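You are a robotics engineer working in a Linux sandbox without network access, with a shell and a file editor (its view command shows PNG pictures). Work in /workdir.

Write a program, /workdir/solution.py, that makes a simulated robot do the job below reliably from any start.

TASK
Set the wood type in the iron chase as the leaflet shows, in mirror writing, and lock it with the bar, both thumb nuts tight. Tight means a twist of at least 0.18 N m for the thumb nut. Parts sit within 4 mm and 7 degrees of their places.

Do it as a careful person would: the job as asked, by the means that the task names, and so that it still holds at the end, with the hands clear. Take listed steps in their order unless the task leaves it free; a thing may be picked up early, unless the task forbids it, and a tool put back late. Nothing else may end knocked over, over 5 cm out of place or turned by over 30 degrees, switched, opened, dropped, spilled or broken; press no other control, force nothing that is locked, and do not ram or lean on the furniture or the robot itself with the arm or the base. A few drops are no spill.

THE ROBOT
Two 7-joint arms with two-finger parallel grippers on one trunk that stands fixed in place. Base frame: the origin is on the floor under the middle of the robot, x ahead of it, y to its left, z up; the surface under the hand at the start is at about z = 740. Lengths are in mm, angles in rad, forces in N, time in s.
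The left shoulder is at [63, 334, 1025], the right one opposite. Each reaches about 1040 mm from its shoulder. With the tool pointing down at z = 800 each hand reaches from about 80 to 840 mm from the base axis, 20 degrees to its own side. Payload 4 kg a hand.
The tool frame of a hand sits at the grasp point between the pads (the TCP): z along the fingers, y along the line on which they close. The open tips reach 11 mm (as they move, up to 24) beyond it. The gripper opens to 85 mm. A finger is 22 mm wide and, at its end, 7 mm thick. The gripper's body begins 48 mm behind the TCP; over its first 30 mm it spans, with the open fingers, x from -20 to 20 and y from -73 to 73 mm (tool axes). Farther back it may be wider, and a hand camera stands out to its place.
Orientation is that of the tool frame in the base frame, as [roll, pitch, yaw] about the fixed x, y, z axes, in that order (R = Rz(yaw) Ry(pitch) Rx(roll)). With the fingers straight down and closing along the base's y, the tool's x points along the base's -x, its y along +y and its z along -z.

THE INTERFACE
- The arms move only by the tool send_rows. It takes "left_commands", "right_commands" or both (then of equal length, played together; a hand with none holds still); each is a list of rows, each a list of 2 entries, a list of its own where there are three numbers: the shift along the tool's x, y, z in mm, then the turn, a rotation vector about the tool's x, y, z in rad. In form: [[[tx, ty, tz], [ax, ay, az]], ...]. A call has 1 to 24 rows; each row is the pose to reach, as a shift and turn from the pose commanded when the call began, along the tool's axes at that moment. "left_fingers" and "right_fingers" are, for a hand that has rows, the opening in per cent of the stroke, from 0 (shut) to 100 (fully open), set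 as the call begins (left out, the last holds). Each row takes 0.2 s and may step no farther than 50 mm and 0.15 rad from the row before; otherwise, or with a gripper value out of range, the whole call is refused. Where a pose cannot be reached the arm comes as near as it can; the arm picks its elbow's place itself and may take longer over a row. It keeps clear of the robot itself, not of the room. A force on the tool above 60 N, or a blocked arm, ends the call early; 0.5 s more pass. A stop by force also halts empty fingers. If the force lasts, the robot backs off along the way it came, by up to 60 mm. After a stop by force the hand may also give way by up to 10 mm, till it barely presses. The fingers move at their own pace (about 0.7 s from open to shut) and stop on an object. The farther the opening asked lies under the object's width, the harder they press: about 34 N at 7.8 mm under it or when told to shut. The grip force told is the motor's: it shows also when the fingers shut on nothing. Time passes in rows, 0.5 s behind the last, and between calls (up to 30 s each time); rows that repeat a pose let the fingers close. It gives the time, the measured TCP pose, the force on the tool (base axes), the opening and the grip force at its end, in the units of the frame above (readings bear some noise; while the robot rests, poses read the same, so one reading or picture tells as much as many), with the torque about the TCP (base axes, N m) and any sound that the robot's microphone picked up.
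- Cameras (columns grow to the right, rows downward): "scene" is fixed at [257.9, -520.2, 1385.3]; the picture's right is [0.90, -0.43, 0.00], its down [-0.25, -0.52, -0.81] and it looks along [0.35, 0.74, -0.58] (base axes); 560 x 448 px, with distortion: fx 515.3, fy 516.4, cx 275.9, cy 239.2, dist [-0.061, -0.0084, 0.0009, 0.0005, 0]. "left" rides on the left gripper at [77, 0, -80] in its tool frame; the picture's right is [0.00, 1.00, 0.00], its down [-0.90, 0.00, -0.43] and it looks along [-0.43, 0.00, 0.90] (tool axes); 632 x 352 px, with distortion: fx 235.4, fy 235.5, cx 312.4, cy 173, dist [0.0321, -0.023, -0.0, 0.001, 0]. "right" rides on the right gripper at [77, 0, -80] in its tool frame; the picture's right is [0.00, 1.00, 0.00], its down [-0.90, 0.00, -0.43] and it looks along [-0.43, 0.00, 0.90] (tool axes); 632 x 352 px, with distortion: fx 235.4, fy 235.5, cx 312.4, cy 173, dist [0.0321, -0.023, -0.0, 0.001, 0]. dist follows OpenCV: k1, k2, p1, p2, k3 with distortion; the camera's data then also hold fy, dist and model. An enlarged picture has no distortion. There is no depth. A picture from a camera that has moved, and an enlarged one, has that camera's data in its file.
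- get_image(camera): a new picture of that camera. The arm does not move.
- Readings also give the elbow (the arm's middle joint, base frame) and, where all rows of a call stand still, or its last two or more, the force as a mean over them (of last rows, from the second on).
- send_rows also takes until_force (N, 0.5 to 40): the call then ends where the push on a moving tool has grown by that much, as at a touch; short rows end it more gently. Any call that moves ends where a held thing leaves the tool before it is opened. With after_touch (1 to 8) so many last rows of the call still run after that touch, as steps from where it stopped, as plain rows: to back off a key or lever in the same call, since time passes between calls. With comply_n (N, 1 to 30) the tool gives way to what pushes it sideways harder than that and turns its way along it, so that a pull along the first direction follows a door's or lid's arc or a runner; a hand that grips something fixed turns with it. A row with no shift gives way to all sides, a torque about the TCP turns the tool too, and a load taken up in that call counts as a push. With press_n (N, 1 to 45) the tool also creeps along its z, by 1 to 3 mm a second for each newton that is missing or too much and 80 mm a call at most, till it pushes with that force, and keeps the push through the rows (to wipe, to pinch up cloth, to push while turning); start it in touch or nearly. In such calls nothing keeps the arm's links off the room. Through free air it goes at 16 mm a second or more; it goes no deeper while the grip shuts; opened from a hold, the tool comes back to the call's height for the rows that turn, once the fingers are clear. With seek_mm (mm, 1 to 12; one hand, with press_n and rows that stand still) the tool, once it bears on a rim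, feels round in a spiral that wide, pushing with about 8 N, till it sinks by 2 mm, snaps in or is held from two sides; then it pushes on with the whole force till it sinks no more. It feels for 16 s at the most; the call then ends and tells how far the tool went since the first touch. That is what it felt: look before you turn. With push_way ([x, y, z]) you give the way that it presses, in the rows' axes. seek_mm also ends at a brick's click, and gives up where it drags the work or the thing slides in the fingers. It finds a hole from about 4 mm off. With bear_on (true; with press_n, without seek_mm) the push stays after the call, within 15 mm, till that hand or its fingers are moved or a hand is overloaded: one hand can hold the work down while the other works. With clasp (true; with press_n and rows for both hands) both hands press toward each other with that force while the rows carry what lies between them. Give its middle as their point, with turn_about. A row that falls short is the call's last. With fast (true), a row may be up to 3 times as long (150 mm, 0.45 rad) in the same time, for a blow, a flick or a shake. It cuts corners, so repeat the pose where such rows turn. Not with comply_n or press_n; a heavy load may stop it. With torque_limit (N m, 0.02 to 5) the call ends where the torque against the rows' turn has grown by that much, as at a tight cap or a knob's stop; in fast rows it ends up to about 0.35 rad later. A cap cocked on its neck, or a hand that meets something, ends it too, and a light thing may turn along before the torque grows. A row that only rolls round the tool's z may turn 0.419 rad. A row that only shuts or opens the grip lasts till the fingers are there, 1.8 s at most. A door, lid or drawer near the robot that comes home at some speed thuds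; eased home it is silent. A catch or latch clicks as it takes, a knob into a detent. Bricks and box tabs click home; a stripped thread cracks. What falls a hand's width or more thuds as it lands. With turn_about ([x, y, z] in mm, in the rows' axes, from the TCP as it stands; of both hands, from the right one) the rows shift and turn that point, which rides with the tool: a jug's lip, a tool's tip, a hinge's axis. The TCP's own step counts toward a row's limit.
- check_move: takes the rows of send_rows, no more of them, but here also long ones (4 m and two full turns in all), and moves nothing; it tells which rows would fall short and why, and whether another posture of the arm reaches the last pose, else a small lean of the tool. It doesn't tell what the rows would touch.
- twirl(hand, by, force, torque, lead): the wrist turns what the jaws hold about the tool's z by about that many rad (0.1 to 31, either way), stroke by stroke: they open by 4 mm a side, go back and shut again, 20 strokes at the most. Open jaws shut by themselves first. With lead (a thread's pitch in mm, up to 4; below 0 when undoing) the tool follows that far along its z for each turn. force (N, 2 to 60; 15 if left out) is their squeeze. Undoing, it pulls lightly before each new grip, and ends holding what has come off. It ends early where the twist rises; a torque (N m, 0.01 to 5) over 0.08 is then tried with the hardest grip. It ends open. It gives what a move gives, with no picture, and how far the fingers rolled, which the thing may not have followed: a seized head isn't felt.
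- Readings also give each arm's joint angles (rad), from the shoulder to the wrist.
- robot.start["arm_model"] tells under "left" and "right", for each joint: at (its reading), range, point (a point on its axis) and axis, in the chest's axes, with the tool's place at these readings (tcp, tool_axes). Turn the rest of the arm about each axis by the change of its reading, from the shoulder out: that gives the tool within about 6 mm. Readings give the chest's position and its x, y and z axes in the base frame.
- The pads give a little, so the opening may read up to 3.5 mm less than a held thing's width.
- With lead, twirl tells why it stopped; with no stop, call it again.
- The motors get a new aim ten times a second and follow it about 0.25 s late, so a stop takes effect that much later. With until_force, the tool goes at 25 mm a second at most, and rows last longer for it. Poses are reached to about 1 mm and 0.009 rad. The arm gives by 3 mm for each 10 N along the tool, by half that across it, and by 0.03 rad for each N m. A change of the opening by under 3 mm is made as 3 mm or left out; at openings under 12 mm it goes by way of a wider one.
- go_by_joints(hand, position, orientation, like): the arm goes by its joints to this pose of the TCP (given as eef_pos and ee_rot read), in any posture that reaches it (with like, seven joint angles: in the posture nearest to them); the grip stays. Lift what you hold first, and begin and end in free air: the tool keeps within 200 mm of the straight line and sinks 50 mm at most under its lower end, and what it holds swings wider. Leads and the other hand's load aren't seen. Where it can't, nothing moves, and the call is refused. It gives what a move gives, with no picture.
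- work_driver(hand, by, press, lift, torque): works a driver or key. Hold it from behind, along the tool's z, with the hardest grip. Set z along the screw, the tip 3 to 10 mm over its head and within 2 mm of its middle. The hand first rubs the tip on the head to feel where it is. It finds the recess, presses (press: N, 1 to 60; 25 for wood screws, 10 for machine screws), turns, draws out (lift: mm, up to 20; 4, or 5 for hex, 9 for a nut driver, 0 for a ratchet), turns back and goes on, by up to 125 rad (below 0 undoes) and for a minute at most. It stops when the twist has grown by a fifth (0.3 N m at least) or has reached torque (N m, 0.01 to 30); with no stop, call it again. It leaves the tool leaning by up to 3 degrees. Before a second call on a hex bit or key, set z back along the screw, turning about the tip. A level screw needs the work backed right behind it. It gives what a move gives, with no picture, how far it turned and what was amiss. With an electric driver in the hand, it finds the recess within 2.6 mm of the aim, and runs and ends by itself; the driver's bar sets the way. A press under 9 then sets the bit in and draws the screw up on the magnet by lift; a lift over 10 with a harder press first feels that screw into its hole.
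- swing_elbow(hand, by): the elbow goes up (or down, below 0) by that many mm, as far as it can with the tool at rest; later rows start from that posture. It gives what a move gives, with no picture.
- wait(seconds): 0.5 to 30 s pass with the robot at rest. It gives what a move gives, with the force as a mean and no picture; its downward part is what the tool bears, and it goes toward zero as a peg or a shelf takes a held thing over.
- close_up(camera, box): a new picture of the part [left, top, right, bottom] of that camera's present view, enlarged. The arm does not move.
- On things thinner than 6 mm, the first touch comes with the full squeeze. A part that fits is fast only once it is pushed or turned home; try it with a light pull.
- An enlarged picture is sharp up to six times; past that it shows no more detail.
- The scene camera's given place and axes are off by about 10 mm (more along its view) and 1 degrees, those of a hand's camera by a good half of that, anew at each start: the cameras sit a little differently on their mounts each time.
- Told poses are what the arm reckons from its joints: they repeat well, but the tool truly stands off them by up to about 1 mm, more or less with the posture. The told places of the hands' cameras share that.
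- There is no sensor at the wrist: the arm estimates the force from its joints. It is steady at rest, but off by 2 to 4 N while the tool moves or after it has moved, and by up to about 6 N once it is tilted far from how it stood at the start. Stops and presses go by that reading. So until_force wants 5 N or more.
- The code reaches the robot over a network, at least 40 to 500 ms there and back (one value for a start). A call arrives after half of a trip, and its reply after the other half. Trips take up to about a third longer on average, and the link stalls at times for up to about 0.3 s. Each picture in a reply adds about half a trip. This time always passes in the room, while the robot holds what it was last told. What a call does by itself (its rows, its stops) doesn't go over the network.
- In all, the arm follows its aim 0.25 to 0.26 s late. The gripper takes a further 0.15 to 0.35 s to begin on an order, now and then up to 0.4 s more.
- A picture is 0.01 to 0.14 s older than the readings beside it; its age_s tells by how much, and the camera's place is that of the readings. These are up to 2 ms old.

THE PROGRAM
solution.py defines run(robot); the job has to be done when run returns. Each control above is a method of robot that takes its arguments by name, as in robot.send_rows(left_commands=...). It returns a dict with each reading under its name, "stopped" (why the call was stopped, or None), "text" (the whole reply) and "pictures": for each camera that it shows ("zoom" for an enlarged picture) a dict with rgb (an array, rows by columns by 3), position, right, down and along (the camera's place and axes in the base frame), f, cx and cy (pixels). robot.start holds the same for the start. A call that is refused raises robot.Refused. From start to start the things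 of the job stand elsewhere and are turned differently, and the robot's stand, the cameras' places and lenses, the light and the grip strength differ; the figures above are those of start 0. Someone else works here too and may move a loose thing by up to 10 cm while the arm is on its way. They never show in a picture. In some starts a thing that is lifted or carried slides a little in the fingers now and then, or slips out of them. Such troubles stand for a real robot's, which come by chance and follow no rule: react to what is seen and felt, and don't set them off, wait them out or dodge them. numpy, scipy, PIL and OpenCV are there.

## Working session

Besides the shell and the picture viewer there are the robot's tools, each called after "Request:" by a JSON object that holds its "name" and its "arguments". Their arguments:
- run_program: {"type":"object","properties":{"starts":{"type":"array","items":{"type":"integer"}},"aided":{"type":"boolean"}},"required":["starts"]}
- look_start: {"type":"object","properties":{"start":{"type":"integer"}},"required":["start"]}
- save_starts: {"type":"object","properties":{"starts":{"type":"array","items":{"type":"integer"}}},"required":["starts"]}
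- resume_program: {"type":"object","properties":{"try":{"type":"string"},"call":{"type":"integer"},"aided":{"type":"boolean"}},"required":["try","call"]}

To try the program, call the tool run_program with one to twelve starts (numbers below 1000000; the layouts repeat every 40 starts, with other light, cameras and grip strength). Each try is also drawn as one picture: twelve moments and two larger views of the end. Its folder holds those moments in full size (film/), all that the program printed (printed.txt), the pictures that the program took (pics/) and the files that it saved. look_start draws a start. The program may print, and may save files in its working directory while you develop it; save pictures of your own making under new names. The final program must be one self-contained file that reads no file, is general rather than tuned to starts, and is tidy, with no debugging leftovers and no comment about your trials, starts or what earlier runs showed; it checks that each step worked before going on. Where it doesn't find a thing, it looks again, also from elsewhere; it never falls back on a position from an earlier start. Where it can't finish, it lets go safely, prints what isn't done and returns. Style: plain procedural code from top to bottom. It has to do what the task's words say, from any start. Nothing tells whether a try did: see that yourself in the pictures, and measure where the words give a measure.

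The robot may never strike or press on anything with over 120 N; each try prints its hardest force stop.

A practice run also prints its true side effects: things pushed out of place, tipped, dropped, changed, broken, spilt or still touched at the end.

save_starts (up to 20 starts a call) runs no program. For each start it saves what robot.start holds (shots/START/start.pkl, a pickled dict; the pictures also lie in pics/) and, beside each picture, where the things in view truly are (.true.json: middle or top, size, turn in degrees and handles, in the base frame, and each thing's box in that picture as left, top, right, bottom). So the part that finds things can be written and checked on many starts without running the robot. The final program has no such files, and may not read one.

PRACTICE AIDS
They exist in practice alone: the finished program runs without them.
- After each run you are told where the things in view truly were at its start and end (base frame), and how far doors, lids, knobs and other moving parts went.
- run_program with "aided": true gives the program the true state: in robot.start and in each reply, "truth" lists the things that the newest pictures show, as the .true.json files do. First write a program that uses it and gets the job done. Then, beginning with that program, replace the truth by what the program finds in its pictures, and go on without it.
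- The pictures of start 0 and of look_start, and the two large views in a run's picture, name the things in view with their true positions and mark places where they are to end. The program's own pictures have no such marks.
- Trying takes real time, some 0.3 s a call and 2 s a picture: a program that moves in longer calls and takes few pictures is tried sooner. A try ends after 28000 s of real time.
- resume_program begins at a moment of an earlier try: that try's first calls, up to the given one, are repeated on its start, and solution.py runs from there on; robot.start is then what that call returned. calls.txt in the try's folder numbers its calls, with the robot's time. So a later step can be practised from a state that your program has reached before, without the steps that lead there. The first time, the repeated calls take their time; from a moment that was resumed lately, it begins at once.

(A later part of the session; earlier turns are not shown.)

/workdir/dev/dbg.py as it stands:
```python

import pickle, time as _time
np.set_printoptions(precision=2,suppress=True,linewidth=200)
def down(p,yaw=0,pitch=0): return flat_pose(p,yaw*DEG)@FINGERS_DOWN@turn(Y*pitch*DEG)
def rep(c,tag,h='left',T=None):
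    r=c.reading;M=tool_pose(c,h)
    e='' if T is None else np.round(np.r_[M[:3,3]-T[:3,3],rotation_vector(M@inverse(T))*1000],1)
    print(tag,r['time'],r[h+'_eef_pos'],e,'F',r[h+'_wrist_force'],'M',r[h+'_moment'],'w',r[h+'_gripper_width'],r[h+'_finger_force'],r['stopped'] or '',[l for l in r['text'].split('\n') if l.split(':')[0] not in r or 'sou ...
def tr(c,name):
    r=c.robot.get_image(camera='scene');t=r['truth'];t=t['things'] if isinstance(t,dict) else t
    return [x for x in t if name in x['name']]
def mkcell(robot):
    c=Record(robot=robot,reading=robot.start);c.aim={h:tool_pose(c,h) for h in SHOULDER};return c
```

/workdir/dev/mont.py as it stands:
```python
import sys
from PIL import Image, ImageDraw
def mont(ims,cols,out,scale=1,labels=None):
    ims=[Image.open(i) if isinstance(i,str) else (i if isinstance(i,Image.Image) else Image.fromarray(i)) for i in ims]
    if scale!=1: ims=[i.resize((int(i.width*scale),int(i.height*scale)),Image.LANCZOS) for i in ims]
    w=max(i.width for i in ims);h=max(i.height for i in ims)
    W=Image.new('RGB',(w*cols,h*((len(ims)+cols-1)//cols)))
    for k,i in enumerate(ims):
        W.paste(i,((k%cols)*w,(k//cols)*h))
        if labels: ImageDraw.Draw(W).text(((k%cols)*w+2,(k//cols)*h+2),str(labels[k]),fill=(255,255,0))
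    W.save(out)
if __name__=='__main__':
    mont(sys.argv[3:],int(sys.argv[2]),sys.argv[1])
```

```bash
cd /workdir; cat dev/p6.py dev/p7.py
```

```text
# ---------------------------------------------------------------- the bench, the chase and the cameras

MAP_MIDDLE, MAP_HALF, MAP_SCALE = np.array([600.0, 120, 0]), (360, 440), 2
MAP_CORNER = MAP_MIDDLE[:2] - MAP_HALF
NEAREST = 300.0                  # no hand works nearer to the trunk
LOOKOUTS = [np.array([x, y, TABLE]) for x, row in ((390, (350, 120, -110)), (590, (-110, 120, 350)),
                                                   (770, (350, 120, -110))) for y in row]


def overview(cell, points):
    return [view for point in points for view in look(cell, "left", point, Z * 410, 1.6)]


def blend(layers):
    """The mean of those layers that have a value."""
    seen = np.isfinite(layers).sum(axis=0)
    return np.where(seen, np.nansum(layers, axis=0) / np.maximum(seen, 1), np.nan).astype(np.float32)


def map_layers(views, height):
    return [flatten(view, shift(MAP_MIDDLE + Z * height), MAP_HALF, MAP_SCALE) for view in views]


def map_point(pixel, height):
    return np.r_[MAP_CORNER + np.array(pixel) * MAP_SCALE, height]


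def spot_board(views):
    """The pose of the middle of the blue board's top, or None."""
    image = np.nan_to_num(blend(map_layers(views, TABLE + BOARD[2])))
    blue = (blueness(image) > 0.1) & (image[..., 2] > 1.15 * image[..., 1])
    _, labels, stats, _ = cv2.connectedComponentsWithStats(
        cv2.morphologyEx(blue.astype(np.uint8), cv2.MORPH_OPEN, np.ones((5, 5))))
    areas = stats[1:, cv2.CC_STAT_AREA] * MAP_SCALE ** 2
    if areas.max(initial=0) < 0.5 * BOARD[0] * BOARD[1]:
        return None
    middle, _, angle = cv2.minAreaRect(cv2.findNonZero(np.uint8(labels == areas.argmax() + 1)))
    return flat_pose(map_point(middle, TABLE + BOARD[2]), ((angle + 45) % 90 - 45) * DEG)


def spot_leaflet(views, board):
    """The pose of the left end of the leaflet's foot: where behind the board the wood turns white."""
    tint = blueness(blend(map_layers(views, TABLE)))
    along = np.arange(-400.0, 400, 4)
    span = np.ones(int(LEAFLET_SIZE[1] / 4))
    best = (-np.inf, None)
    for gap, yaw in product(np.arange(14, 110, 1.5), np.arange(-8, 8.1, 1) * DEG):
        foot = board @ flat_pose([BOARD[0] / 2 + gap, 0, -BOARD[2]], yaw)
        points = apply(foot, [Y * along[:, None] + X * side for side in (-3, 3)])
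        before, behind = sample(tint, (points[..., :2] - MAP_CORNER) / MAP_SCALE)
        steps = np.convolve(np.nan_to_num(behind - before), span)[:len(along)]
        if steps.max() > best[0]:
            best = (steps.max(), foot @ shift(Y * along[steps.argmax()]))
    return best[1]


def spot_chase(views):
    """The chase's rough pose, a dark square with two lighter slots, or None. Its ends may be swapped."""
    height = TABLE + BOARD[2] + CHASE[2]
    image = blend(map_layers(views, height)).max(axis=2)
    image = np.log(np.nan_to_num(image, nan=np.nanmedian(image)) + 25)
    grid = np.dstack(np.meshgrid(*[np.arange(-52, 53) * MAP_SCALE] * 2))
    best = (0.45, None)
    for yaw in np.arange(0, np.pi, 3 * DEG):
        x, y = abs(grid @ turn(Z * yaw)[:2, :2]).transpose(2, 0, 1)
        slots = (x < SLOT_LENGTH / 2) & (abs(y - SLOT_Y) < SLOT_WIDTH / 2)
        pattern = cv2.GaussianBlur(np.float32(0.7 * slots + (np.maximum(x, y) > CHASE[0] / 2)), (0, 0), 1.5)
        _, score, _, corner = cv2.minMaxLoc(cv2.matchTemplate(image, pattern, cv2.TM_CCOEFF_NORMED))
        if score > best[0]:
            best = (score, flat_pose(map_point(np.array(corner) + 52, height), yaw))
    return best[1]


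def with_lettering_below(views, chase):
    """Of the chase's two ways round, the one that has its name below the lower line."""
    def lettering(pose):
        patches = [flatten(view, pose @ shift([20, -66, 0]), (38, 5), 1).min(axis=2) for view in views]
        return np.median([np.std(np.log(patch + 25)) for patch in patches if np.isfinite(patch).all()] or [0])

    return max((chase, chase @ turn(Z * np.pi)), key=lettering)


def furnish(cell, board, leaflet, chase):
    """List what stands fast, as boxes to keep clear of. Parts that are set go with the chase."""
    depth, _, slant = LEAFLET_SIZE
    for part in cell.parts:
        if part.in_place:
            part.pose = chase @ inverse(cell.chase) @ part.pose
    cell.board, cell.leaflet, cell.chase = board, leaflet, chase
    cell.fixtures = [(shift([600, 0, TABLE - 100]), (2000, 2000, 200)),
                     (board @ shift(-Z * BOARD[2] / 2), BOARD),
                     (board @ shift([0, -BOARD[1] / 2 - 305, 0]), (BOARD[0], 600, 2 * NEIGHBOUR_HEIGHT)),
                     (board @ shift(Y * (WALL_GAP + 100)), (2000, 200, 2000)),
                     (leaflet @ turn(Y * LEAFLET_LEAN) @ shift([depth / 2, -500, slant / 2]), (depth, 1010, slant))]
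    cell.fixtures += solids("chase", chase)


def fit_mount(cell, hand, views, chase, reaches):
    """Fit the camera's place on the hand and the chase's pose to views from several sides."""
    def mount(values):
        return cell.mount[hand] @ nudge(values[:6])

    def place(values, view):
        return inverse(view.tool @ mount(values)) @ chase @ nudge(values[6:])

    values, match = fit_edges("chase", views, place, [8, 8, 8, 0.6, 0.6, 0.6, 20, 20, 0, 0, 0, 3], reaches)
    cell.mount[hand] = mount(values)
    for view in views:
        view.camera = view.tool @ cell.mount[hand]
    return chase @ nudge(values[6:]), match


def calibrate(cell, hand):
    """Look at the chase from all round and learn where the hand's camera sits. Gives the chase's pose, or None."""
    chase, views, match = cell.chase, [], 0
    outward = heading(chase[:3, 3] - SHOULDER[hand])
    for offset in [Z * 260] + [direction(outward + angle * DEG) * 110 + Z * 220 for angle in (-65, -135, 180, 135, 65)]:
        views += look(cell, hand, chase[:3, 3], offset, 1.4)
        chase, match = fit_mount(cell, hand, views, chase, [16, 10, 6, 3, 1.5, 1])
    return with_lettering_below(views, chase) if match > 0.35 and len(views) > 3 else None


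def learn_bench(cell):
    """Find the board, the leaflet and the chase, and calibrate the left camera. Gives the overview."""
    for offset in ([0, 0, 0], [-40, 50, 20], [30, -50, 40]):
        views = overview(cell, [point + offset for point in LOOKOUTS])
        board, chase = (spot_board(views), spot_chase(views)) if views else (None, None)
        if board is None or chase is None:
            continue
        furnish(cell, board, spot_leaflet(views, board) @ shift(-X * 15), chase)
        chase = calibrate(cell, "left")
        for view in views:
            view.camera = view.tool @ cell.mount["left"]
        board = spot_board(views)
        if board is not None and chase is not None:
            furnish(cell, board, spot_leaflet(views, board), chase)
            return [without(view, finger_shapes(view.tool, STROKE)) for view in views]
    raise Unfinished("the chase on its board was not found")


# ---------------------------------------------------------------- recognising the parts

def tilted(angles):
    """Turns that tip the z axis by each of these angles, in directions all round."""
    return [turn(direction(way) * angle * DEG) for angle in angles
            for way in np.linspace(0, 2 * np.pi, int(max(1, 20 * np.sin(angle * DEG))), endpoint=False)]


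def yawed(attitudes, span, step):
    return [turn(Z * yaw * DEG) @ attitude for attitude in attitudes for yaw in np.arange(0, span, step)]


QUARTER = np.pi / 2
FACE_UP = [np.eye(4), turn(X * QUARTER), turn(-X * QUARTER), turn(Y * QUARTER), turn(-Y * QUARTER), turn(X * np.pi)]
CUBE_TURNS = [turn(Z * QUARTER * k) for k in range(4)]
ATTITUDES = {"block": [tilt @ flat for tilt in tilted([0, 18, 33])
                       for flat in yawed(FACE_UP[:1], 180, 10) + yawed(FACE_UP[1:2], 90, 10)],
             "nut": tilted([0, 15, 32, 50, 68, 90, 110, 160, 180])}


def glyph_pattern(name):
    """A block's face as it is drawn by flatten, two pixels to the mm; the raised part is dark."""
    canvas = np.full((52 * 4, 44 * 4), 255, np.uint8)
    cv2.fillPoly(canvas, [np.int32((np.array(outline) + (11, 13)) * 8) for outline in GLYPHS[name]], 0)
    return cv2.GaussianBlur(cv2.resize(canvas, (44, 52), interpolation=cv2.INTER_AREA).astype(np.float32), (0, 0), 0.8)


PATTERNS = {name: glyph_pattern(name)[2:-2, 2:-2] for name in GLYPHS}


def resting(name, attitude, point, height):
    """The pose of a part that stands on a surface of this height."""
    return shift([point[0], point[1], height - apply(attitude, corners(SOLIDS[name]))[:, 2].min()]) @ attitude


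def floor_heights(cell, point, reach):
    """The heights of the surfaces within reach of a point."""
    heights = set()
    for x, y in product(np.linspace(-reach, reach, 5), repeat=2):
        board, chase = [abs(apply(inverse(pose), point + [x, y, 0])) for pose in (cell.board, cell.chase)]
        in_slot = chase[0] < SLOT_LENGTH / 2 and abs(chase[1] - SLOT_Y) < SLOT_WIDTH / 2
        heights.add(cell.chase[2, 3] - SLOT_DEPTH * in_slot if max(chase[:2]) < CHASE[0] / 2
                    else TABLE + BOARD[2] * all(board[:2] < BOARD[:2] / 2))
    return sorted(heights)


def edge_maps(view, point, half):
    """How strongly the view shows an edge near each mm round a point, for eight ways across the edge."""
    flat = np.log(flatten(view, shift(point), (half, half), 1) + 25)
    slope_x, slope_y = [np.nan_to_num(cv2.Sobel(flat, -1, i, 1 - i) / 4) for i in (1, 0)]
    strengths = np.array([np.linalg.norm(slope_x * np.cos(a) + slope_y * np.sin(a), axis=2)
                          for a in np.arange(8) * np.pi / 8], np.float32)
    strengths = np.clip(strengths - np.roll(strengths, 4, axis=0), 0, None)
    return np.array([cv2.GaussianBlur(layer / (layer + 0.15), (0, 0), 0.8) for layer in strengths])


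def search(name, views, point, poses, window):
    """Slide each pose over the edges in the views. Gives the best few at their best places."""
    half = window + int(np.linalg.norm(corners(SOLIDS[name]), axis=1).max() * 1.3) + 15
    windows = [sliding_window_view(edge_maps(view, point, half), (2 * window + 1,) * 2, axis=(1, 2)) for view in views]
    results = []
    for pose in poses:
        total, count = 0, 0
        for view, cut in zip(views, windows):
            edges, eye = visible_edges(name, view, inverse(view.camera) @ pose)[0], view.camera[:3, 3]
            rays = apply(pose, [edges[:, :3], edges[:, :3] + edges[:, 3:6]]) - eye
            start, end = (eye - point + rays * (point[2] - eye[2]) / rays[..., 2:])[..., :2]
            ways = np.round(heading((end - start).T) / np.pi * 8 + 4).astype(int) % 8
            x, y = np.clip(np.round(start).astype(int) + half - window, 0, 2 * (half - window)).T
            total, count = total + cut[ways, y, x].sum(axis=0), count + len(x)
        _, score, _, place = cv2.minMaxLoc(total / count)
        results.append((score, shift(np.r_[np.array(place) - window, 0]) @ pose))
    return [pose for _, pose in sorted(results, key=lambda result: -result[0])[:5]]


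def best_fit(name, views, poses):
    fits = [fit_pose(name, views, pose, [6, 6, 3, 8, 8, 8], [3, 2.2, 1.5, 1.2]) for pose in poses]
    return Record(name=name, **dict(zip(("pose", "match"), max(fits, key=lambda fit: fit[1]))))


def facing(view, pose):
    """How squarely the view looks at the top of a pose."""
    return unit(view.camera[:3, 3] - pose[:3, 3]) @ pose[:3, 2]


def read_face(views, pose):
    """The glyph that the top of a block in this pose is most like: (likeness, name, its offset on the face)."""
    view = max(views, key=lambda view: facing(view, pose))
    face = flatten(view, pose @ shift(Z * (BLOCK_HEIGHT / 2 + RELIEF * 0.7)), (12.25, 14.25), 0.5)
    if facing(view, pose) < 0.45 or not np.isfinite(face).all():
        return 0.0, "block", np.zeros(3)
    shade = np.log(face[..., :2] + 15).sum(axis=2)
    red, green = face[24:34, 20:30, :2].mean(axis=(0, 1))
    readings = []
    for name in set(GLYPHS) - {"green leaf" if red > 1.2 * green else "red leaf"}:
        _, likeness, _, corner = cv2.minMaxLoc(cv2.matchTemplate(shade, PATTERNS[name], cv2.TM_CCOEFF_NORMED))
        readings.append((likeness * min(1, shade.std() / 0.2), name, np.r_[np.array(corner) / 2 - 2.5, 0]))
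    return max(readings, key=lambda reading: reading[0])


def read_block(views, block):
    """Look for a glyph on every face of a block. Gives the named block, or None."""
    poses = [block.pose @ face @ quarter for face in FACE_UP for quarter in CUBE_TURNS]
    readings = sorted(((read_face(views, pose), pose) for pose in poses), key=lambda reading: -reading[0][0])
    named = [best_fit(name, views, [pose @ shift(offset)]) for (likeness, name, offset), pose in readings[:3]
             if likeness > 0.5]
    for part in named:
        likeness, name, _ = read_face(views, part.pose)
        part.likeness = likeness * (name == part.name)
    return max((part for part in named if part.likeness > 0.7), key=lambda part: part.likeness, default=None)


def oddness(cell, views):
    """A map of how much each spot differs from the bare table, board or chase."""
    grid = np.dstack(np.meshgrid(*[np.arange(-half, half + 1, MAP_SCALE) for half in MAP_HALF], [0])) + MAP_MIDDLE
    board, chase = [abs(apply(inverse(pose), grid))[..., :2] for pose in (cell.board, cell.chase)]
    on_table = (gaps(grid[:, :, None] + Z * (TABLE + 4), cell.fixtures[1:]) > 5.5) & (grid[..., 0] > NEAREST)
    on_table &= apply(inverse(cell.board), grid)[..., 1] > -BOARD[1] / 2 - np.where(board[..., 0] < BOARD[0] / 2, 0, 110)
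    on_board = (board < BOARD[:2] / 2 - 5).all(axis=2) & (chase.max(axis=2) > CHASE[0] / 2 + 9)
    on_chase = chase.max(axis=2) < CHASE[0] / 2 - 9
    depth, width, slant = LEAFLET_SIZE
    leaflet = apply(cell.leaflet @ turn(Y * LEAFLET_LEAN), list(product([0], (-width, 8), (0, slant))))
    layers = []
    for view in views:
        image, = map_layers([without(view, [leaflet])], TABLE + 10)
        seen, tint = np.isfinite(image).all(axis=2), blueness(image)
        layer = np.full(seen.shape, np.nan)
        if (seen & on_table).any():
            nearest = distance_transform_edt(~(seen & on_table), return_indices=True)[1]
            wood = np.uint8(np.log1p(image[tuple(nearest)] / 25) * 100)
            contrast = np.linalg.norm(np.float32(wood) - cv2.medianBlur(wood, 33), axis=2) / 100
            layer[seen & on_table] = contrast[seen & on_table] - 0.05
        for surface in (seen & on_board, seen & on_chase):
            if surface.any():
                layer[surface] = 1.3 * (np.median(tint[surface]) - tint[surface]) - 0.05
        layers.append(np.clip(layer, 0, 0.35))
    return blend(layers)


def smoothed(odd, kernel):
    """Weighted means over a map with holes."""
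    weight = cv2.filter2D(np.float32(np.isfinite(odd)), -1, kernel, borderType=cv2.BORDER_CONSTANT)
    return cv2.filter2D(np.nan_to_num(odd), -1, kernel, borderType=cv2.BORDER_CONSTANT) / np.maximum(weight, 0.7 * kernel.sum())


def erase(odd, points, margin):
    outline = cv2.convexHull(np.int32(np.round((points[:, :2] - MAP_CORNER) / MAP_SCALE)))
    cv2.fillConvexPoly(odd, outline, 0)
    cv2.polylines(odd, [outline], True, 0, int(2 * margin / MAP_SCALE))


def oddest(odd, length, yaws):
    """The place and way where a stripe of this length lies on the oddest ground: (how odd, pose)."""
    reach = int(length / 2 / MAP_SCALE) + 9
    grid = np.dstack(np.meshgrid(*[np.arange(-reach, reach + 1) * MAP_SCALE] * 2))
    options = []
    for yaw in yaws:
        x, y = abs(grid @ turn(Z * yaw)[:2, :2]).transpose(2, 0, 1)
        kernel = np.exp(-(np.maximum(x - length / 2, 0) ** 2 + y ** 2) / (2 * 7.5 ** 2))
        _, score, _, pixel = cv2.minMaxLoc(smoothed(odd, np.float32(kernel)))
        options.append((score, flat_pose(map_point(pixel, TABLE + 15), yaw)))
    return max(options, key=lambda option: option[0])


def identify(cell, views, point):
    """The block or nut that close views show near a point, or None."""
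    bare = [without(view, shapes(cell.parts)) for view in views]
    heights = floor_heights(cell, point, 30)
    block, nut = [best_fit(name, views, search(name, bare, point, [resting(name, attitude, point, height)
                  for attitude in ATTITUDES[name] for height in heights], 22)) for name in ("block", "nut")]
    named = read_block(views, block)
    part = named if named and named.match > nut.match else max(block, nut, key=lambda fit: fit.match)
    return part if part.match > 0.43 else None


def name_block(cell, views, block):
    """Look at the sides of a block that shows no glyph. If none is seen, its z is set to the likeliest face."""
    sides = [block.pose @ face for face in FACE_UP if abs((block.pose @ face)[2, 2]) < 0.7]
    for side in sides:
        views = views + look(cell, "left", side[:3, 3], unit(side[:3, 2] * [1, 1, 0]) * 160 + Z * 160, 3.6)
        named = read_block(views, block)
        if named:
            return named
    hidden = min(sides, key=lambda side: max(facing(view, side) for view in views))
    if max(facing(view, hidden) for view in views) > 0.5:
        hidden = min((block.pose @ face for face in FACE_UP), key=lambda face: face[2, 2])
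    long_axis = block.pose[:3, 1]
    block.pose = max((hidden @ quarter for quarter in CUBE_TURNS), key=lambda pose: pose[:3, 1] @ long_axis)
    return block


def close_views(cell, point, zoom):
    toward = heading(SHOULDER["left"] - point)
    offsets = [direction(toward - 70 * DEG) * 120 + Z * 175, Z * 200, direction(toward + 70 * DEG) * 120 + Z * 175]
    return [view for offset in offsets for view in look(cell, "left", point, offset, zoom)]


def note(cell, part):
    """Add a part to those known, in place of an older sighting. Tells whether it is news."""
    if part is None or any(np.linalg.norm(known.pose[:3, 3] - part.pose[:3, 3]) < 9 and known.name == part.name
                           for known in cell.parts):
        return False
    if part.name not in ("nut", "block"):
        cell.parts = [known for known in cell.parts if known.name != part.name]
    part.in_place = False
    cell.parts.append(part)
    return True


def inspect(cell, point):
    """Look closely for a block or nut near a point and note it."""
    point = np.r_[point[:2], floor_heights(cell, point, 15)[-1] + 10]
    views = close_views(cell, point, 3)
    part = identify(cell, views, point) if len(views) > 1 else None
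    return note(cell, name_block(cell, views, part) if part and part.name == "block" else part)


def inspect_bar(cell, pose):
    """Look closely for the bar near a pose and note it."""
    point, along = np.r_[pose[:2, 3], TABLE + 18], heading(pose[:3, 0])
    views = close_views(cell, point, 1.7)
    poses = [resting("bar", turn(Z * (along + yaw * DEG)) @ turn(Y * pitch * DEG) @ face, point, height)
             for yaw, pitch, face, height in product(range(-9, 10, 3), (-9, 0, 9), FACE_UP[:3],
                                                     floor_heights(cell, point, 80))]
    bar = best_fit("bar", views, search("bar", views, point, poses, 25)) if len(views) > 1 else None
    return note(cell, bar if bar and bar.match > 0.33 else None)


def count(cell, names):
    return sum(part.name in names for part in cell.parts)


def survey(cell, views):
    """Inspect what stands out in the overview and is not yet known, until all parts are."""
    odd = oddness(cell, views)
    for _ in range(4):
        for shape in shapes(cell.parts):
            erase(odd, shape, 9)
        score, stripe = oddest(odd, 150, np.arange(0, 180, 3) * DEG)
        if count(cell, ["bar"]) or score < 0.12 or inspect_bar(cell, stripe):
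            break
        erase(odd, corners([(stripe, PLATE)]), 5)
    odd = oddness(cell, views)
    for _ in range(30):
        for shape in shapes(cell.parts):
            erase(odd, shape, 9)
        score, spot = oddest(odd, 0, [0])
        if score < 0.11 or (count(cell, ["block", *GLYPHS]) >= len(GLYPHS) and count(cell, ["nut"]) >= len(STUDS)):
            return
        if not inspect(cell, spot[:3, 3]):
            erase(odd, corners([(spot, (12, 12, 12))]), 9)
```

```bash
cd /workdir; cat dev/p8.py dev/p9.py
```

```text
# ---------------------------------------------------------------- choosing how to hold and where to put down

PLAY = 4.0                       # between an open finger and the part
LEAST_GAP = 1.5
STEEPEST = 55 * DEG
STROKE_TURN = 70 * DEG           # a nut must take this much turning before it is let go
SQUARELY = [np.eye(4)]
ASKEW = [shift(Z * 20) @ turn(axis * 10 * DEG) @ shift(-Z * 20) for axis in (X, -X, Z, -Z)]


def grasps_round(axis, middle, size, depths, offsets, cost=0):
    """Grasps on a box that close along an axis, from all round it: (tool in the part's frame, width, cost).

    The middle of the tips lies at a depth beyond the box's middle, and at an offset across the pads.
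    """
    square, width, ways = np.eye(4), float(axis @ size), []
    square[:3, :3] = np.c_[np.roll(axis, -1), axis, np.roll(axis, 1)]
    face = np.array(list(product(np.linspace(-0.47, 0.47, 16), [0], np.linspace(-0.47, 0.47, 16))))
    face = apply(square, face) * size + middle
    for angle, depth, offset in product(np.arange(0, 360, 10) * DEG, depths, offsets):
        tips = shift(middle) @ square @ turn(Y * angle) @ shift([offset, 0, depth])
        x, _, z = apply(inverse(tips), face).T
        touched = np.mean((abs(x) < 11) & (z < 0)) * np.prod(size) / width
        if touched > 55:
            ways += [(tips @ shift(-Z * finger_tip(width)) @ side, width, cost + 170 / touched + 0.03 * abs(offset))
                     for side in CUBE_TURNS[::2]]
    return ways


@lru_cache(maxsize=None)
def grasps(name):
    """All ways to hold a part, without those in which a finger would meet the part itself."""
    if name == "nut":
        head = np.array([14, 2 * NUT_RADIUS, HEAD_HEIGHT])
        ways = (grasps_round(Y, Z * (NUT_HEIGHT - HEAD_HEIGHT) / 2, head, (1, 3, 5), (0,))
                + grasps_round(Z, 0 * Z, np.array([12, 12, NUT_HEIGHT]), (1, 3, 5), (0,), 2))
    elif name == "bar":
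        handle, sideways = Z * (PLATE[2] + HANDLE[2]) / 2, (-10, -8, -6, 0, 6, 8, 10)
        tongues = TONGUE + X * 2 * SLOT_Y
        ways = (grasps_round(Y, handle, HANDLE, (0, 2, 4), (0,))
                + grasps_round(X, handle, HANDLE, (-4, -2, 0, 2, 4), sideways)
                + grasps_round(X, -Z * (PLATE[2] + TONGUE[2]) / 2, tongues, (0, 3), (-11, -9, 9, 11), 2)
                + [way for x in (-53, 53) for way in grasps_round(Z, X * x, np.r_[22, PLATE[1:]], (0, 3), (0,), 3)])
    else:
        size = np.array(SOLIDS[name][0][1])
        ways = [way for axis in (X, Y, Z)
                for way in grasps_round(axis, 0 * Z, size, (-6, -3.5, -1.5, 1.5), (-7, -3.5, 0, 3.5, 7))]
    tools, widths, costs = map(np.array, zip(*ways))
    free = hand_gaps(tools, widths + 2 * PLAY, 0, SOLIDS[name]) > LEAST_GAP
    return Record(tools=tools[free], widths=widths[free], costs=costs[free])


def hand_gaps(tools, widths, play, boxes):
    """How much room the gripper has at each of these poses."""
    room = np.zeros(len(tools))
    for width in set(widths):
        these = tools[widths == width]
        points = gripper_points(width, play) @ these[:, :3, :3].transpose(0, 2, 1) + these[:, None, :3, 3]
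        room[widths == width] = gaps(points, boxes)
    return room


def about(pose, angle):
    """The turn about the upright line through a pose, clockwise from above."""
    return shift(pose[:3, 3]) @ turn(-Z * angle) @ shift(-pose[:3, 3])


def grasp_costs(cell, part, pose, stroke=0.0, skew=np.eye(4)):
    """What it costs each hand to hold a part in this pose by each grasp, and to turn it by a stroke."""
    ways = grasps(part.name)
    boxes = [box for box in obstacles(cell, part) if gaps(pose[None, :3, 3], [box]) < 99]
    tools = pose @ ways.tools @ skew
    tilts = np.arccos(np.clip(-tools[:, 2, 2], -1, 1))
    usable = np.flatnonzero(tilts < STEEPEST)
    room = hand_gaps(tools[usable], ways.widths[usable], PLAY, boxes + cell.fixtures[2:5])
    costs = np.full((len(cell.hands), len(tools)), np.inf)
    for index, gap in zip(usable[room > LEAST_GAP], room[room > LEAST_GAP]):
        base = ways.costs[index] + (tilts[index] / (30 * DEG)) ** 2 + 0.3 * max(0, 4.5 - gap) + 0.05 * max(0, 10 - gap)
        costs[:, index] = [base + max(strain(hand, about(pose, angle) @ tools[index]) for angle in {0, stroke / 2, stroke})
                           + (hand != "left") for hand in cell.hands]
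    return costs


def alike(name, pose):
    """The poses in which a part looks the same."""
    return [pose @ spin for spin in yawed([np.eye(4)], 360, {"nut": 15, "bar": 180, "H": 180, "N": 180, "O": 180}.get(name, 360))]


def free_spots(cell, part):
    """Level, uncluttered places in front of the robot, the best first."""
    radius, boxes, spots = np.linalg.norm(corners(SOLIDS[part.name]), axis=1).max(), obstacles(cell, part)[2:], []
    for x, y in product(range(380, 601, 15), range(-120, 361, 15)):
        heights = floor_heights(cell, np.array([x, y, 0]), min(radius + 12, 50))
        point = np.array([x, y, heights[0]])
        room = min(gaps(point[None] + Z * 8, boxes), radius + 55) - radius
        if len(heights) == 1 and heights[0] < TABLE + BOARD[2] + 1 and room > 0:
            spots.append((room - 0.05 * np.hypot(x - 480, y - 70), point))
    chosen = []
    for _, point in sorted(spots, key=lambda spot: -spot[0]):
        if all(np.linalg.norm(point - other) > 70 for other in chosen):
            chosen.append(point)
    return chosen[:3]


def rests(name, spot):
    """The poses in which a part can be put down on a spot."""
    faces = {"nut": [FACE_UP[0], FACE_UP[3]], "bar": FACE_UP[:3]}.get(name, FACE_UP[:5])
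    return [resting(name, attitude, spot, spot[2]) for attitude in yawed(faces, 360, 45)]


def plan(cell, part, goal, skews=SQUARELY):
    """The first of the cheapest chain of moves that brings a part to its goal, or None.

    With no goal the part is to end upright on a free spot. A move has one hand and one grasp.
    """
    sources = list(product(alike(part.name, part.pose), skews))
    leaving = np.array([grasp_costs(cell, part, pose, skew=skew) for pose, skew in sources])
    if np.isinf(leaving).all():
        return None
    direct, ending = None, None
    if goal is not None:
        goals = alike(part.name, goal)
        ending = np.array([grasp_costs(cell, part, pose, STROKE_TURN * (part.name == "nut")) for pose in goals])
        direct = cheapest(part, sources, leaving, goals, ending, True)
    if direct and direct.cost < 9:
        return direct
    for spot in free_spots(cell, part):
        stops = rests(part.name, spot)
        holding = np.array([grasp_costs(cell, part, pose) for pose in stops])
        if goal is None:
            onward = np.array([0 if pose[2, 2] > 0.9 else np.inf for pose in stops])
        else:
            onward = (holding + ending.min(axis=0)).min(axis=(1, 2)) + 2
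        for _ in range(2):
            onward = np.minimum(onward, (holding + (holding + onward[:, None, None]).min(axis=0)).min(axis=(1, 2)) + 2)
        staged = cheapest(part, sources, leaving, stops, holding + onward[:, None, None], False)
        if staged:
            return direct if direct and direct.cost < staged.cost else staged
    return direct


def cheapest(part, sources, leaving, targets, arriving, final):
    """The cheapest single move from one of the sources to one of the targets, or None."""
    total = leaving.min(axis=0) + arriving.min(axis=0)
    hand, index = np.unravel_index(total.argmin(), total.shape)
    if total[hand, index] == np.inf:
        return None
    (source, skew), ways = sources[leaving[:, hand, index].argmin()], grasps(part.name)
    return Record(name=part.name, hand=list(SHOULDER)[hand], grasp=ways.tools[index], width=ways.widths[index],
                  source=source, skew=skew, target=targets[arriving[:, hand, index].argmin()], final=final,
                  cost=total[hand, index])


def block_goal(cell, name):
    """Where a block belongs: in its line, with no gap from the closed end on."""
    y, names = next((y, names) for y, names in LINES.items() if name in names)
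    x = SLOT_LENGTH / 2 - sum(WIDTH[other] for other in names[:names.index(name)]) - WIDTH[name] / 2
    return cell.chase @ shift([x, y, BLOCK_HEIGHT / 2 - SLOT_DEPTH])


def bar_goal(cell):
    return cell.chase @ flat_pose([STUDS[0, 0], 0, PLATE[2] / 2], QUARTER)


def nut_goal(cell, stud):
    """Where a nut sits on the tip of its stud, before it is turned."""
    return cell.chase @ shift(stud + Z * NUT_HEIGHT / 2)


# ---------------------------------------------------------------- picking up and putting down

TOUCH = 8                        # N
TWIST = 0.3                      # N m
THREAD_PITCH = 1.0


def forget(cell, part):
    cell.parts = [known for known in cell.parts if known is not part]


def find(cell, name):
    """The loose part of this name, or else a block that has yet to show its glyph. Looks again if there is none."""
    for offset in ([0, 0, 0], [-40, 50, 20], [30, -50, 40], None):
        for wanted in [name] + ["block"] * (name in GLYPHS):
            loose = [part for part in cell.parts if part.name == wanted and not part.in_place]
            if loose:
                return loose[-1]
        if offset is not None:
            views = overview(cell, [point + offset for point in LOOKOUTS])
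            cell.parts = [part for part in cell.parts if part.in_place or still_there(views, part)]
            survey(cell, views)
    raise Unfinished(f"the {name} part cannot be found")


def still_there(views, part):
    return fit_pose(part.name, views, part.pose, [1.5, 1.5, 1, 0, 0, 1], [3, 2])[1] > 0.3


def holds(cell, job):
    return job.width - 4.5 < opening(cell, job.hand) < job.width + 4.5 and opening(cell, job.hand) > 1.2


def back_off(cell, hand):
    """Draw the open fingers out along their length."""
    move(cell, hand, cell.aim[hand] @ shift(-Z * 25), 12)


def let_go(cell, job):
    set_fingers(cell, job.hand, job.width + 2 * PLAY)
    back_off(cell, job.hand)


def pick(cell, part, job):
    """Look at a part once more, grip it and lift it. Tells whether it is in the hand."""
    hand, tool = job.hand, job.source @ job.grasp @ job.skew
    use_hand(cell, hand)
    stopped = travel(cell, hand, shift(Z * 15) @ tool @ shift(-Z * 25), **fingers(hand, job.width + 2 * PLAY))
    forget(cell, part)
    view = take_view(cell, hand, part.pose[:3, 3], 1.2 if part.name == "bar" else 2.5)
    pose, match = fit_pose(part.name, [view], job.source, [3, 3, 0.5, 0.5, 0.5, 2], [3, 2.2, 1.5, 1.2])
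    LOG("pick", part.name, hand, pose[:3, 3] - job.source[:3, 3], match=match, view=(view, part.name, pose))
    if stopped or match < 0.3:
        return False
    tool = pose @ job.grasp @ job.skew
    move(cell, hand, tool @ shift(-Z * 25), 15)
    if move(cell, hand, tool, 3, until_force=TOUCH):
        back_off(cell, hand)
        return False
    set_fingers(cell, hand, 0)
    if not holds(cell, job):
        let_go(cell, job)
        return False
    move_by(cell, hand, Z * 40, 10)
    return holds(cell, job)


def carry(cell, job, pose):
    """Bring the held part to a pose. Tells whether it is still in the hand."""
    load = corners(solids(job.name, inverse(job.grasp)))
    for _ in range(2):
        if not travel(cell, job.hand, pose @ job.grasp, load) or not holds(cell, job):
            break
    return holds(cell, job)


def see_grip(cell, job):
    """Measure how the part sits in the fingers and correct the grasp. Gives the view, or None."""
    point = (tool_pose(cell, job.hand) @ inverse(job.grasp))[:3, 3]
    view = take_view(cell, job.hand, point, 1.2 if job.name == "bar" else 1.7)
    for slips in ([(0, 0, 0)], product((-5, 0, 5), (-4, 0, 4, 8), (-14, 0, 14))):
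        starts = [view.tool @ shift([x, 0, 20 + z]) @ turn(Y * pitch * DEG) @ shift(-Z * 20) @ inverse(job.grasp)
                  for x, z, pitch in slips]
        pose, match = max((fit_pose(job.name, [view], start, [4, 0.6, 1.5, 0.6, 6, 0.6], [3, 2, 1.4, 1], view.tool)
                           for start in starts), key=lambda fit: fit[1])
        if match > 0.5:
            break
    LOG("grip", job.name, apply(inverse(view.tool), pose[:3, 3]) - inverse(job.grasp)[:3, 3],
        rotation_vector(inverse(view.tool) @ pose @ job.grasp) / DEG, match=match, view=(view, job.name, pose))
    if match < 0.3:
        return None
    job.grasp = inverse(pose) @ view.tool
    return without(view, [corners(solids(job.name, pose))])


def see_chase(cell, view):
    """Correct the chase's pose from a close view. Tells whether it is there."""
    view = without(view, shapes([part for part in cell.parts if part.name != "bar"]))
    view = without(view, [corners([solid]) for part in cell.parts if part.name == "bar"
                          for solid in solids("bar", part.pose)])
    chase, match = fit_pose("chase", [view], cell.chase, [2, 2, 0, 0, 0, 0.5], [3.5, 2.2, 1.4, 1])
    LOG("chase", apply(inverse(cell.chase), chase[:3, 3]), wrap(heading(chase[:3, 0]) - heading(cell.chase[:3, 0])) / DEG,
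        match=match, view=(view, "chase", chase))
    if match > 0.3:
        furnish(cell, cell.board, cell.leaflet, chase)
    return match > 0.3


def put_down(cell, job, pose):
    """Put the held part on a free spot and see how it lies."""
    if carry(cell, job, shift(Z * 30) @ pose):
        see_grip(cell, job)
        move(cell, job.hand, shift(Z * 12) @ pose @ job.grasp, 10)
        move(cell, job.hand, pose @ job.grasp, 2, until_force=TOUCH - 2)
    let_go(cell, job)
    if job.name == "bar":
        inspect_bar(cell, pose)
    else:
        inspect(cell, pose[:3, 3])


def put_aside(cell, job):
    """Put the held part back where it came from, or on a free spot if that was on the chase."""
    pose = job.source
    if pose[2, 3] > cell.chase[2, 3]:
        spots = free_spots(cell, Record(name=job.name))
        if spots:
            pose = resting(job.name, turn(Z * heading(job.target[:3, 0])), spots[0], spots[0][2])
    put_down(cell, job, pose)


def lower(cell, job, pose):
    """Lower the held part to a pose till it meets something. Tells how far above the pose it stays."""
    tool = pose @ job.grasp
    move(cell, job.hand, shift(Z * (cell.aim[job.hand][2, 3] - tool[2, 3] - 2)) @ tool, 3)
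    stopped = move(cell, job.hand, tool, 1.5, until_force=TOUCH)
    LOG("lower", tool_pose(cell, job.hand)[:3, 3] - tool[:3, 3], cell.reading[job.hand + "_wrist_force"], stopped)
    return tool_pose(cell, job.hand)[2, 3] - tool[2, 3]


def seat_block(cell, job, goal):
    """Lower a block into its slot, short of its neighbour, and slide it home."""
    for across in (0, 0.7, -0.7, 1.4, -1.4):
        entry = shift(apply(cell.chase, [-3.5, across, 0.6]) - cell.chase[:3, 3]) @ goal
        if lower(cell, job, entry) < 3:
            stopped = move_by(cell, job.hand, cell.chase[:3, 0] * 5.5, 0.8, until_force=TOUCH - 1)
            LOG("slide", apply(inverse(goal), (tool_pose(cell, job.hand) @ inverse(job.grasp))[:3, 3]),
                cell.reading[job.hand + "_wrist_force"], stopped)
            return holds(cell, job)
        move_by(cell, job.hand, Z * 6, 3)
        if not holds(cell, job):
            break
    return False


def seat_bar(cell, job, goal):
    """Lower the bar over the studs and into the slots."""
    for x, y in ((0, 0), (-1, 0), (1, 0), (0, 1.2), (0, -1.2)):
        if lower(cell, job, shift(apply(cell.chase, [x, y, -1]) - cell.chase[:3, 3]) @ goal) < 2.5:
            return holds(cell, job)
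        move(cell, job.hand, shift(Z * 15) @ goal @ job.grasp, 3)
        if not holds(cell, job):
            break
    return False


# ---------------------------------------------------------------- the thumb nuts

def room_to_turn(cell, hand, tool, nut, sense, most):
    """How far the tool can be turned about a nut, clockwise for sense 1, with the fingers open."""
    points, boxes, angle = gripper_points(2 * NUT_RADIUS, PLAY), obstacles(cell), 0.0
    while angle < most:
        pose = about(nut, sense * (angle + 10 * DEG)) @ tool
        if strain(hand, pose) == np.inf or gaps(apply(pose, points), boxes) < 0.5:
            break
        angle += 10 * DEG
    return angle


def turn_about_nut(cell, hand, nut, angle, lead=0.0, **options):
    """Turn the tool about a nut's axis, following the thread. Gives how far it turned and why it stopped."""
    start = cell.aim[hand]
    angles = np.linspace(0, angle, int(abs(angle) / (0.08 if options else 0.14)) + 2)[1:]
    stopped = follow(cell, hand, [shift(-Z * lead * a / (2 * np.pi)) @ about(nut, a) @ start for a in angles], **options)
    return -rotation_vector(cell.aim[hand] @ inverse(start))[2], stopped


def start_nut(cell, job, goal):
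    """Set a nut on its stud and turn it till a light pull shows that the thread has taken."""
    hand = job.hand
    for x, y in ((0, 0), (0, 0), (1, 0), (-1, 0), (0, 1), (0, -1)):
        nut = shift([x, y, 0]) @ goal
        lower(cell, job, shift(-Z * 2.5) @ nut)
        stroke = room_to_turn(cell, hand, cell.aim[hand], nut, 1, 110 * DEG)
        turned, stopped = turn_about_nut(cell, hand, nut, stroke, THREAD_PITCH, torque_limit=TWIST)
        pressed = cell.aim[hand]
        taken = move_by(cell, hand, Z * 7, 1, until_force=TOUCH + 6)
        LOG("start", turned / DEG, stopped, taken, cell.aim[hand][2, 3] - pressed[2, 3], opening(cell, hand),
            cell.reading[hand + "_wrist_force"])
        if not holds(cell, job):
            return False
        if taken:
            move(cell, hand, shift(Z) @ pressed, 2)
            return True
        move(cell, hand, shift(Z * 8) @ goal @ job.grasp)
    return False


def tighten(cell, job, nut):
    """Run a nut down stroke by stroke until it stops the hand again and again. Tells whether it did."""
    hand, total, stops = job.hand, 0.0, 0
    while total < 9 * 2 * np.pi and stops < 3:
        set_fingers(cell, hand, job.width + 2 * PLAY)
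        turn_about_nut(cell, hand, nut, -room_to_turn(cell, hand, cell.aim[hand], nut, -1, (30 if stops else 120) * DEG))
        stroke = room_to_turn(cell, hand, cell.aim[hand], nut, 1, 120 * DEG)
        set_fingers(cell, hand, 0)
        if not holds(cell, job) or stroke < 20 * DEG:
            return False
        before = cell.reading[hand + "_moment"]
        turned, stopped = turn_about_nut(cell, hand, nut, stroke, THREAD_PITCH, torque_limit=TWIST)
        LOG("stroke", turned / DEG, total / 2 / np.pi, before, cell.reading[hand + "_moment"], cell.reading[hand + "_wrist_force"],
            cell.reading[hand + "_eef_pos"], opening(cell, hand), bool(stopped))
        total, stops = total + max(turned, 10 * DEG), (stops + 1) * bool(stopped)
    return stops >= 3


def seat_nut(cell, job, goal):
    return start_nut(cell, job, goal) and tighten(cell, job, goal)


# ---------------------------------------------------------------- the job

def sits_right(cell, view, name, goal):
    """Whether a view shows a part of this name in its place. If so, it is noted."""
    goal = max(alike(name, goal), key=lambda pose: pose[0, 0])
    pose, match = fit_pose(name, [view], goal, [3, 3, 2, 3, 3, 3], [3, 2, 1.4, 1])
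    error = inverse(goal) @ pose
    LOG("sits", name, error[:3, 3], rotation_vector(error) / DEG, match=match, view=(view, name, pose))
    if match < 0.3 or np.linalg.norm(error[:3, 3]) > 2.5 or np.linalg.norm(rotation_vector(error)) > 5 * DEG:
        return False
    return name not in GLYPHS or read_face([view], pose)[1] == name


def install(cell, job, goal_of):
    """Put the held part in its place on the chase and check it. Tells whether it sits there."""
    name, hand = job.name, job.hand
    from_chase = inverse(cell.chase) @ job.target
    hover = {"nut": 14, "bar": 26}.get(name, 28)
    if not carry(cell, job, shift(Z * hover) @ job.target):
        return False
    view = see_grip(cell, job)
    if view is None or not see_chase(cell, view):
        put_aside(cell, job)
        if view is not None:
            learn_bench(cell)
        return False
    seat = {"nut": seat_nut, "bar": seat_bar}.get(name, seat_block)
    seated = seat(cell, job, cell.chase @ from_chase)
    if not seated and holds(cell, job):
        move_by(cell, hand, Z * 30, 5, until_force=2 * TOUCH)
        put_aside(cell, job)
        return False
    let_go(cell, job)
    final = shift(-Z * (name == "nut") * (STUDS[0, 2] - PLATE[2])) @ goal_of()
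    move_by(cell, hand, Z * 20, 10, **fingers(hand, 60))
    view = take_view(cell, hand, final[:3, 3], 1.2 if name == "bar" else 2)
    if not (seated and sits_right(cell, view, name, final)):
        return False
    cell.parts.append(Record(name=name, pose=final, in_place=True))
    return True


def set_part(cell, name, goal_of):
    """Bring a part to its place, by way of free spots where one move won't do it."""
    for _ in range(14):
        part = find(cell, name)
        goal = goal_of() if part.name == name else None
        job = plan(cell, part, goal) or plan(cell, part, goal, ASKEW)
        LOG("plan", name, part.name, part.pose[:3, 3], job and (job.hand, job.final, round(job.cost, 1), job.width))
        if job is None:
            raise Unfinished(f"there is no way to take the {name} part")
        if not pick(cell, part, job):
            continue
        if not job.final:
            put_down(cell, job, job.target)
        elif install(cell, job, goal_of):
            return
    raise Unfinished(f"the {name} part would not go to its place")


def run(robot):
    cell = Record(robot=robot, reading=robot.start, hand="right", hands=list(SHOULDER), parts=[])
    cell.aim = {hand: tool_pose(cell, hand) for hand in SHOULDER}
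    cell.told_mount = {hand: inverse(cell.aim[hand]) @ camera_pose(robot.start["pictures"][hand]) for hand in SHOULDER}
    cell.mount = dict(cell.told_mount)
    cell.fixtures = [(shift([600, 0, TABLE - 50]), (2000, 2000, 200))]
    views = learn_bench(cell)
    if calibrate(cell, "right") is None:
        cell.hands.remove("right")
    survey(cell, views)
    LOG("survey", cell.hands, [(p.name, round(p.match, 2)) for p in cell.parts])
    for name in [name for names in LINES.values() for name in names]:
        set_part(cell, name, lambda: block_goal(cell, name))
    set_part(cell, "bar", lambda: bar_goal(cell))
    for stud in STUDS:
        set_part(cell, "nut", lambda: nut_goal(cell, stud))
    park(cell, cell.hand)
```

View /workdir/runs/017_start2/film.png

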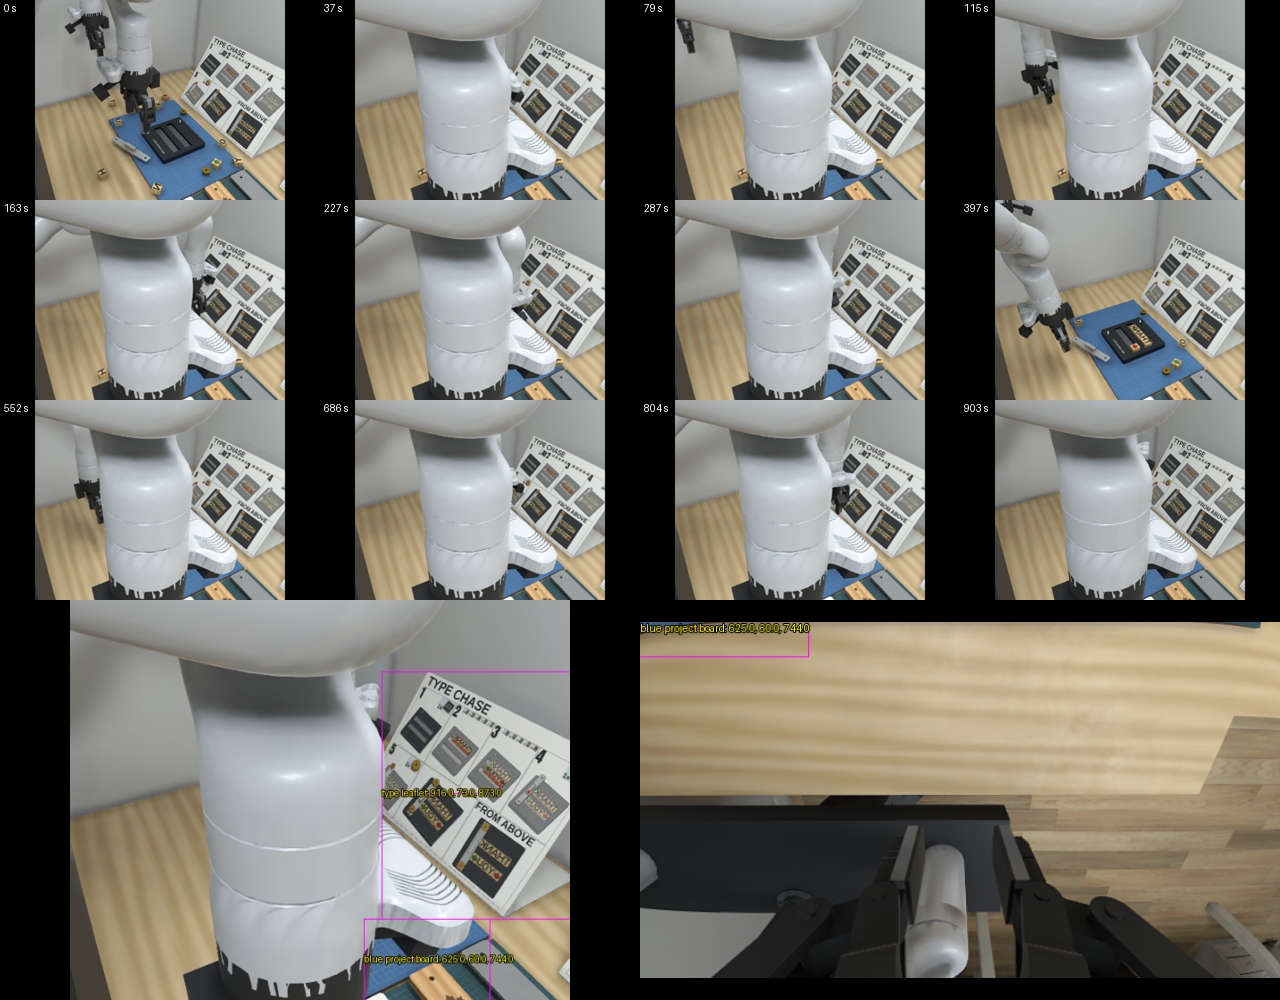

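```bash
cd /workdir; ls runs/017_start2 | head -80 | tr '\n' ' '; echo; cat dev/off.py; grep -n "" runs/017_start2/calls.txt | awk -F'[ ,]' 'NR>395 && NR<480' | cut -c1-200; grep EVENT runs/017_start2/log.txt
```

```text
calls.txt film film.png log.txt pics printed.txt solution.py v000.pkl v001.pkl v002.pkl v003.pkl v004.pkl v005.pkl v006.pkl v007.pkl v008.pkl v009.pkl v010.pkl v011.pkl v012.pkl v013.pkl v014.pkl v015.pkl v016.pkl v017.pkl v018.pkl v019.pkl v020.pkl v021.pkl v022.pkl v023.pkl v024.pkl v025.pkl v026.pkl v027.pkl v028.pkl v029.pkl v030.pkl v031.pkl v032.pkl v033.pkl v034.pkl v035.pkl v036.pkl v037.pkl v038.pkl v039.pkl v040.pkl v041.pkl v042.pkl v043.pkl v044.pkl v045.pkl v046.pkl v047.pkl v048.pkl v049.pkl v050.pkl v051.pkl v052.pkl v053.pkl 
import pickle,sys,glob,time,warnings
sys.path.insert(0,'/workdir/dev')
for f in sorted(glob.glob('/workdir/dev/p[0-9].py')):exec(compile(open(f).read(),f,'exec'))
exec(open('/workdir/dev/dbg.py').read())
from mont import mont
def unpack(v,w=85):
    r=Record(**{**v,'image':v['image'].astype(np.float32)});return without(r,finger_shapes(r.tool,w))
def load(path):
    d=pickle.load(open(path,'rb'))
    d['over']=[unpack(v) for p,v in d['over']];d['cal']=[unpack(v) for v in d['cal']]
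    d['close']=[(t,p,[unpack(v) for v in vs]) for t,p,vs in d['close']]
    return d
SETS=sorted(glob.glob('/workdir/runs/01[56]_start*/data.pkl'))
def u8(im):return np.clip(np.nan_to_num(im),0,255).astype(np.uint8)
def overlay(view,name,pose,col=(255,0,0),im=None):
    im=u8(view.image).copy() if im is None else im
    e,px,n=visible_edges(name,view,inverse(view.camera)@pose)
    for p in px:cv2.circle(im,tuple(int(round(x*4)) for x in p),4,col,-1,cv2.LINE_AA,2)
    return im
def room(d):
    c=Record(parts=[]);B=spot_board(d['over']) if len(d['over'])==9 else shift([625,60,749])
    furnish(c,B,spot_leaflet(d['over'],B),d['chase']);return c
def tname(t):
    n=t['name'];return 'nut' if 'nut' in n else 'bar' if 'bar' in n else n[7].upper() if 'letter' in n else n[:-6]
396:396 597.9 s send_rows
397:397 599.0 s send_rows
398:398 599.1 s close_up
399:399 604.2 s send_rows
400:400 607.4 s send_rows
401:401 610.8 s go_by_joints
402:402 611.8 s send_rows
403:403 611.9 s close_up
404:404 612.7 s send_rows
405:405 615.2 s send_rows
406:406 616.9 s send_rows
407:407 618.5 s send_rows
408:408 621.1 s send_rows
409:409 622.0 s send_rows
410:410 622.1 s close_up
411:411 623.0 s send_rows
412:412 627.0 s send_rows
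413:413 628.6 s send_rows
414:414 629.8 s send_rows
415:415 631.0 s send_rows
416:416 631.0 s close_up
417:417 636.4 s send_rows
418:418 639.3 s go_by_joints
419:419 640.5 s send_rows
420:420 640.6 s close_up
421:421 641.6 s send_rows
422:422 644.0 s send_rows
423:423 645.1 s send_rows
424:424 646.7 s send_rows
425:425 649.1 s send_rows
426:426 650.1 s send_rows
427:427 650.1 s close_up
428:428 651.0 s send_rows
429:429 653.5 s send_rows
430:430 659.7 s send_rows
431:431 661.1 s send_rows
432:432 663.3 s send_rows
433:433 667.0 s send_rows
434:434 667.8 s send_rows
435:435 669.6 s send_rows
436:436 674.2 s send_rows
437:437 675.5 s send_rows
438:438 677.7 s send_rows
439:439 681.5 s send_rows
440:440 682.3 s send_rows
441:441 684.0 s send_rows
442:442 686.3 s send_rows
443:443 688.5 s send_rows
444:444 689.9 s send_rows
445:445 690.7 s send_rows
446:446 692.5 s send_rows
447:447 697.0 s send_rows
448:448 698.4 s send_rows
449:449 700.6 s send_rows
450:450 704.4 s send_rows
451:451 705.1 s send_rows
452:452 706.9 s send_rows
453:453 710.0 s send_rows
454:454 712.1 s send_rows
455:455 713.7 s send_rows
456:456 714.5 s send_rows
457:457 716.2 s send_rows
458:458 722.4 s send_rows
459:459 724.2 s send_rows
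460:460 726.4 s send_rows
461:461 730.1 s send_rows
462:462 732.6 s send_rows
463:463 734.1 s send_rows
464:464 735.5 s send_rows
465:465 736.7 s send_rows
466:466 738.1 s send_rows
467:467 739.4 s go_by_joints
468:468 739.4 s close_up
469:469 740.9 s send_rows
470:470 740.9 s close_up
471:471 743.3 s send_rows
472:472 743.4 s close_up
473:473 747.4 s send_rows
474:474 748.5 s send_rows
475:475 748.6 s close_up
476:476 749.6 s send_rows
477:477 752.0 s send_rows
478:478 753.2 s send_rows
479:479 754.8 s send_rows
734 EVENT send_rows stopped in row 5 (left hand): the held thing left the tool; the commanded pose is now the measured one ['stopped in row 5 (left hand): the held thing left the tool; the commanded pose is now the measured one']  
```

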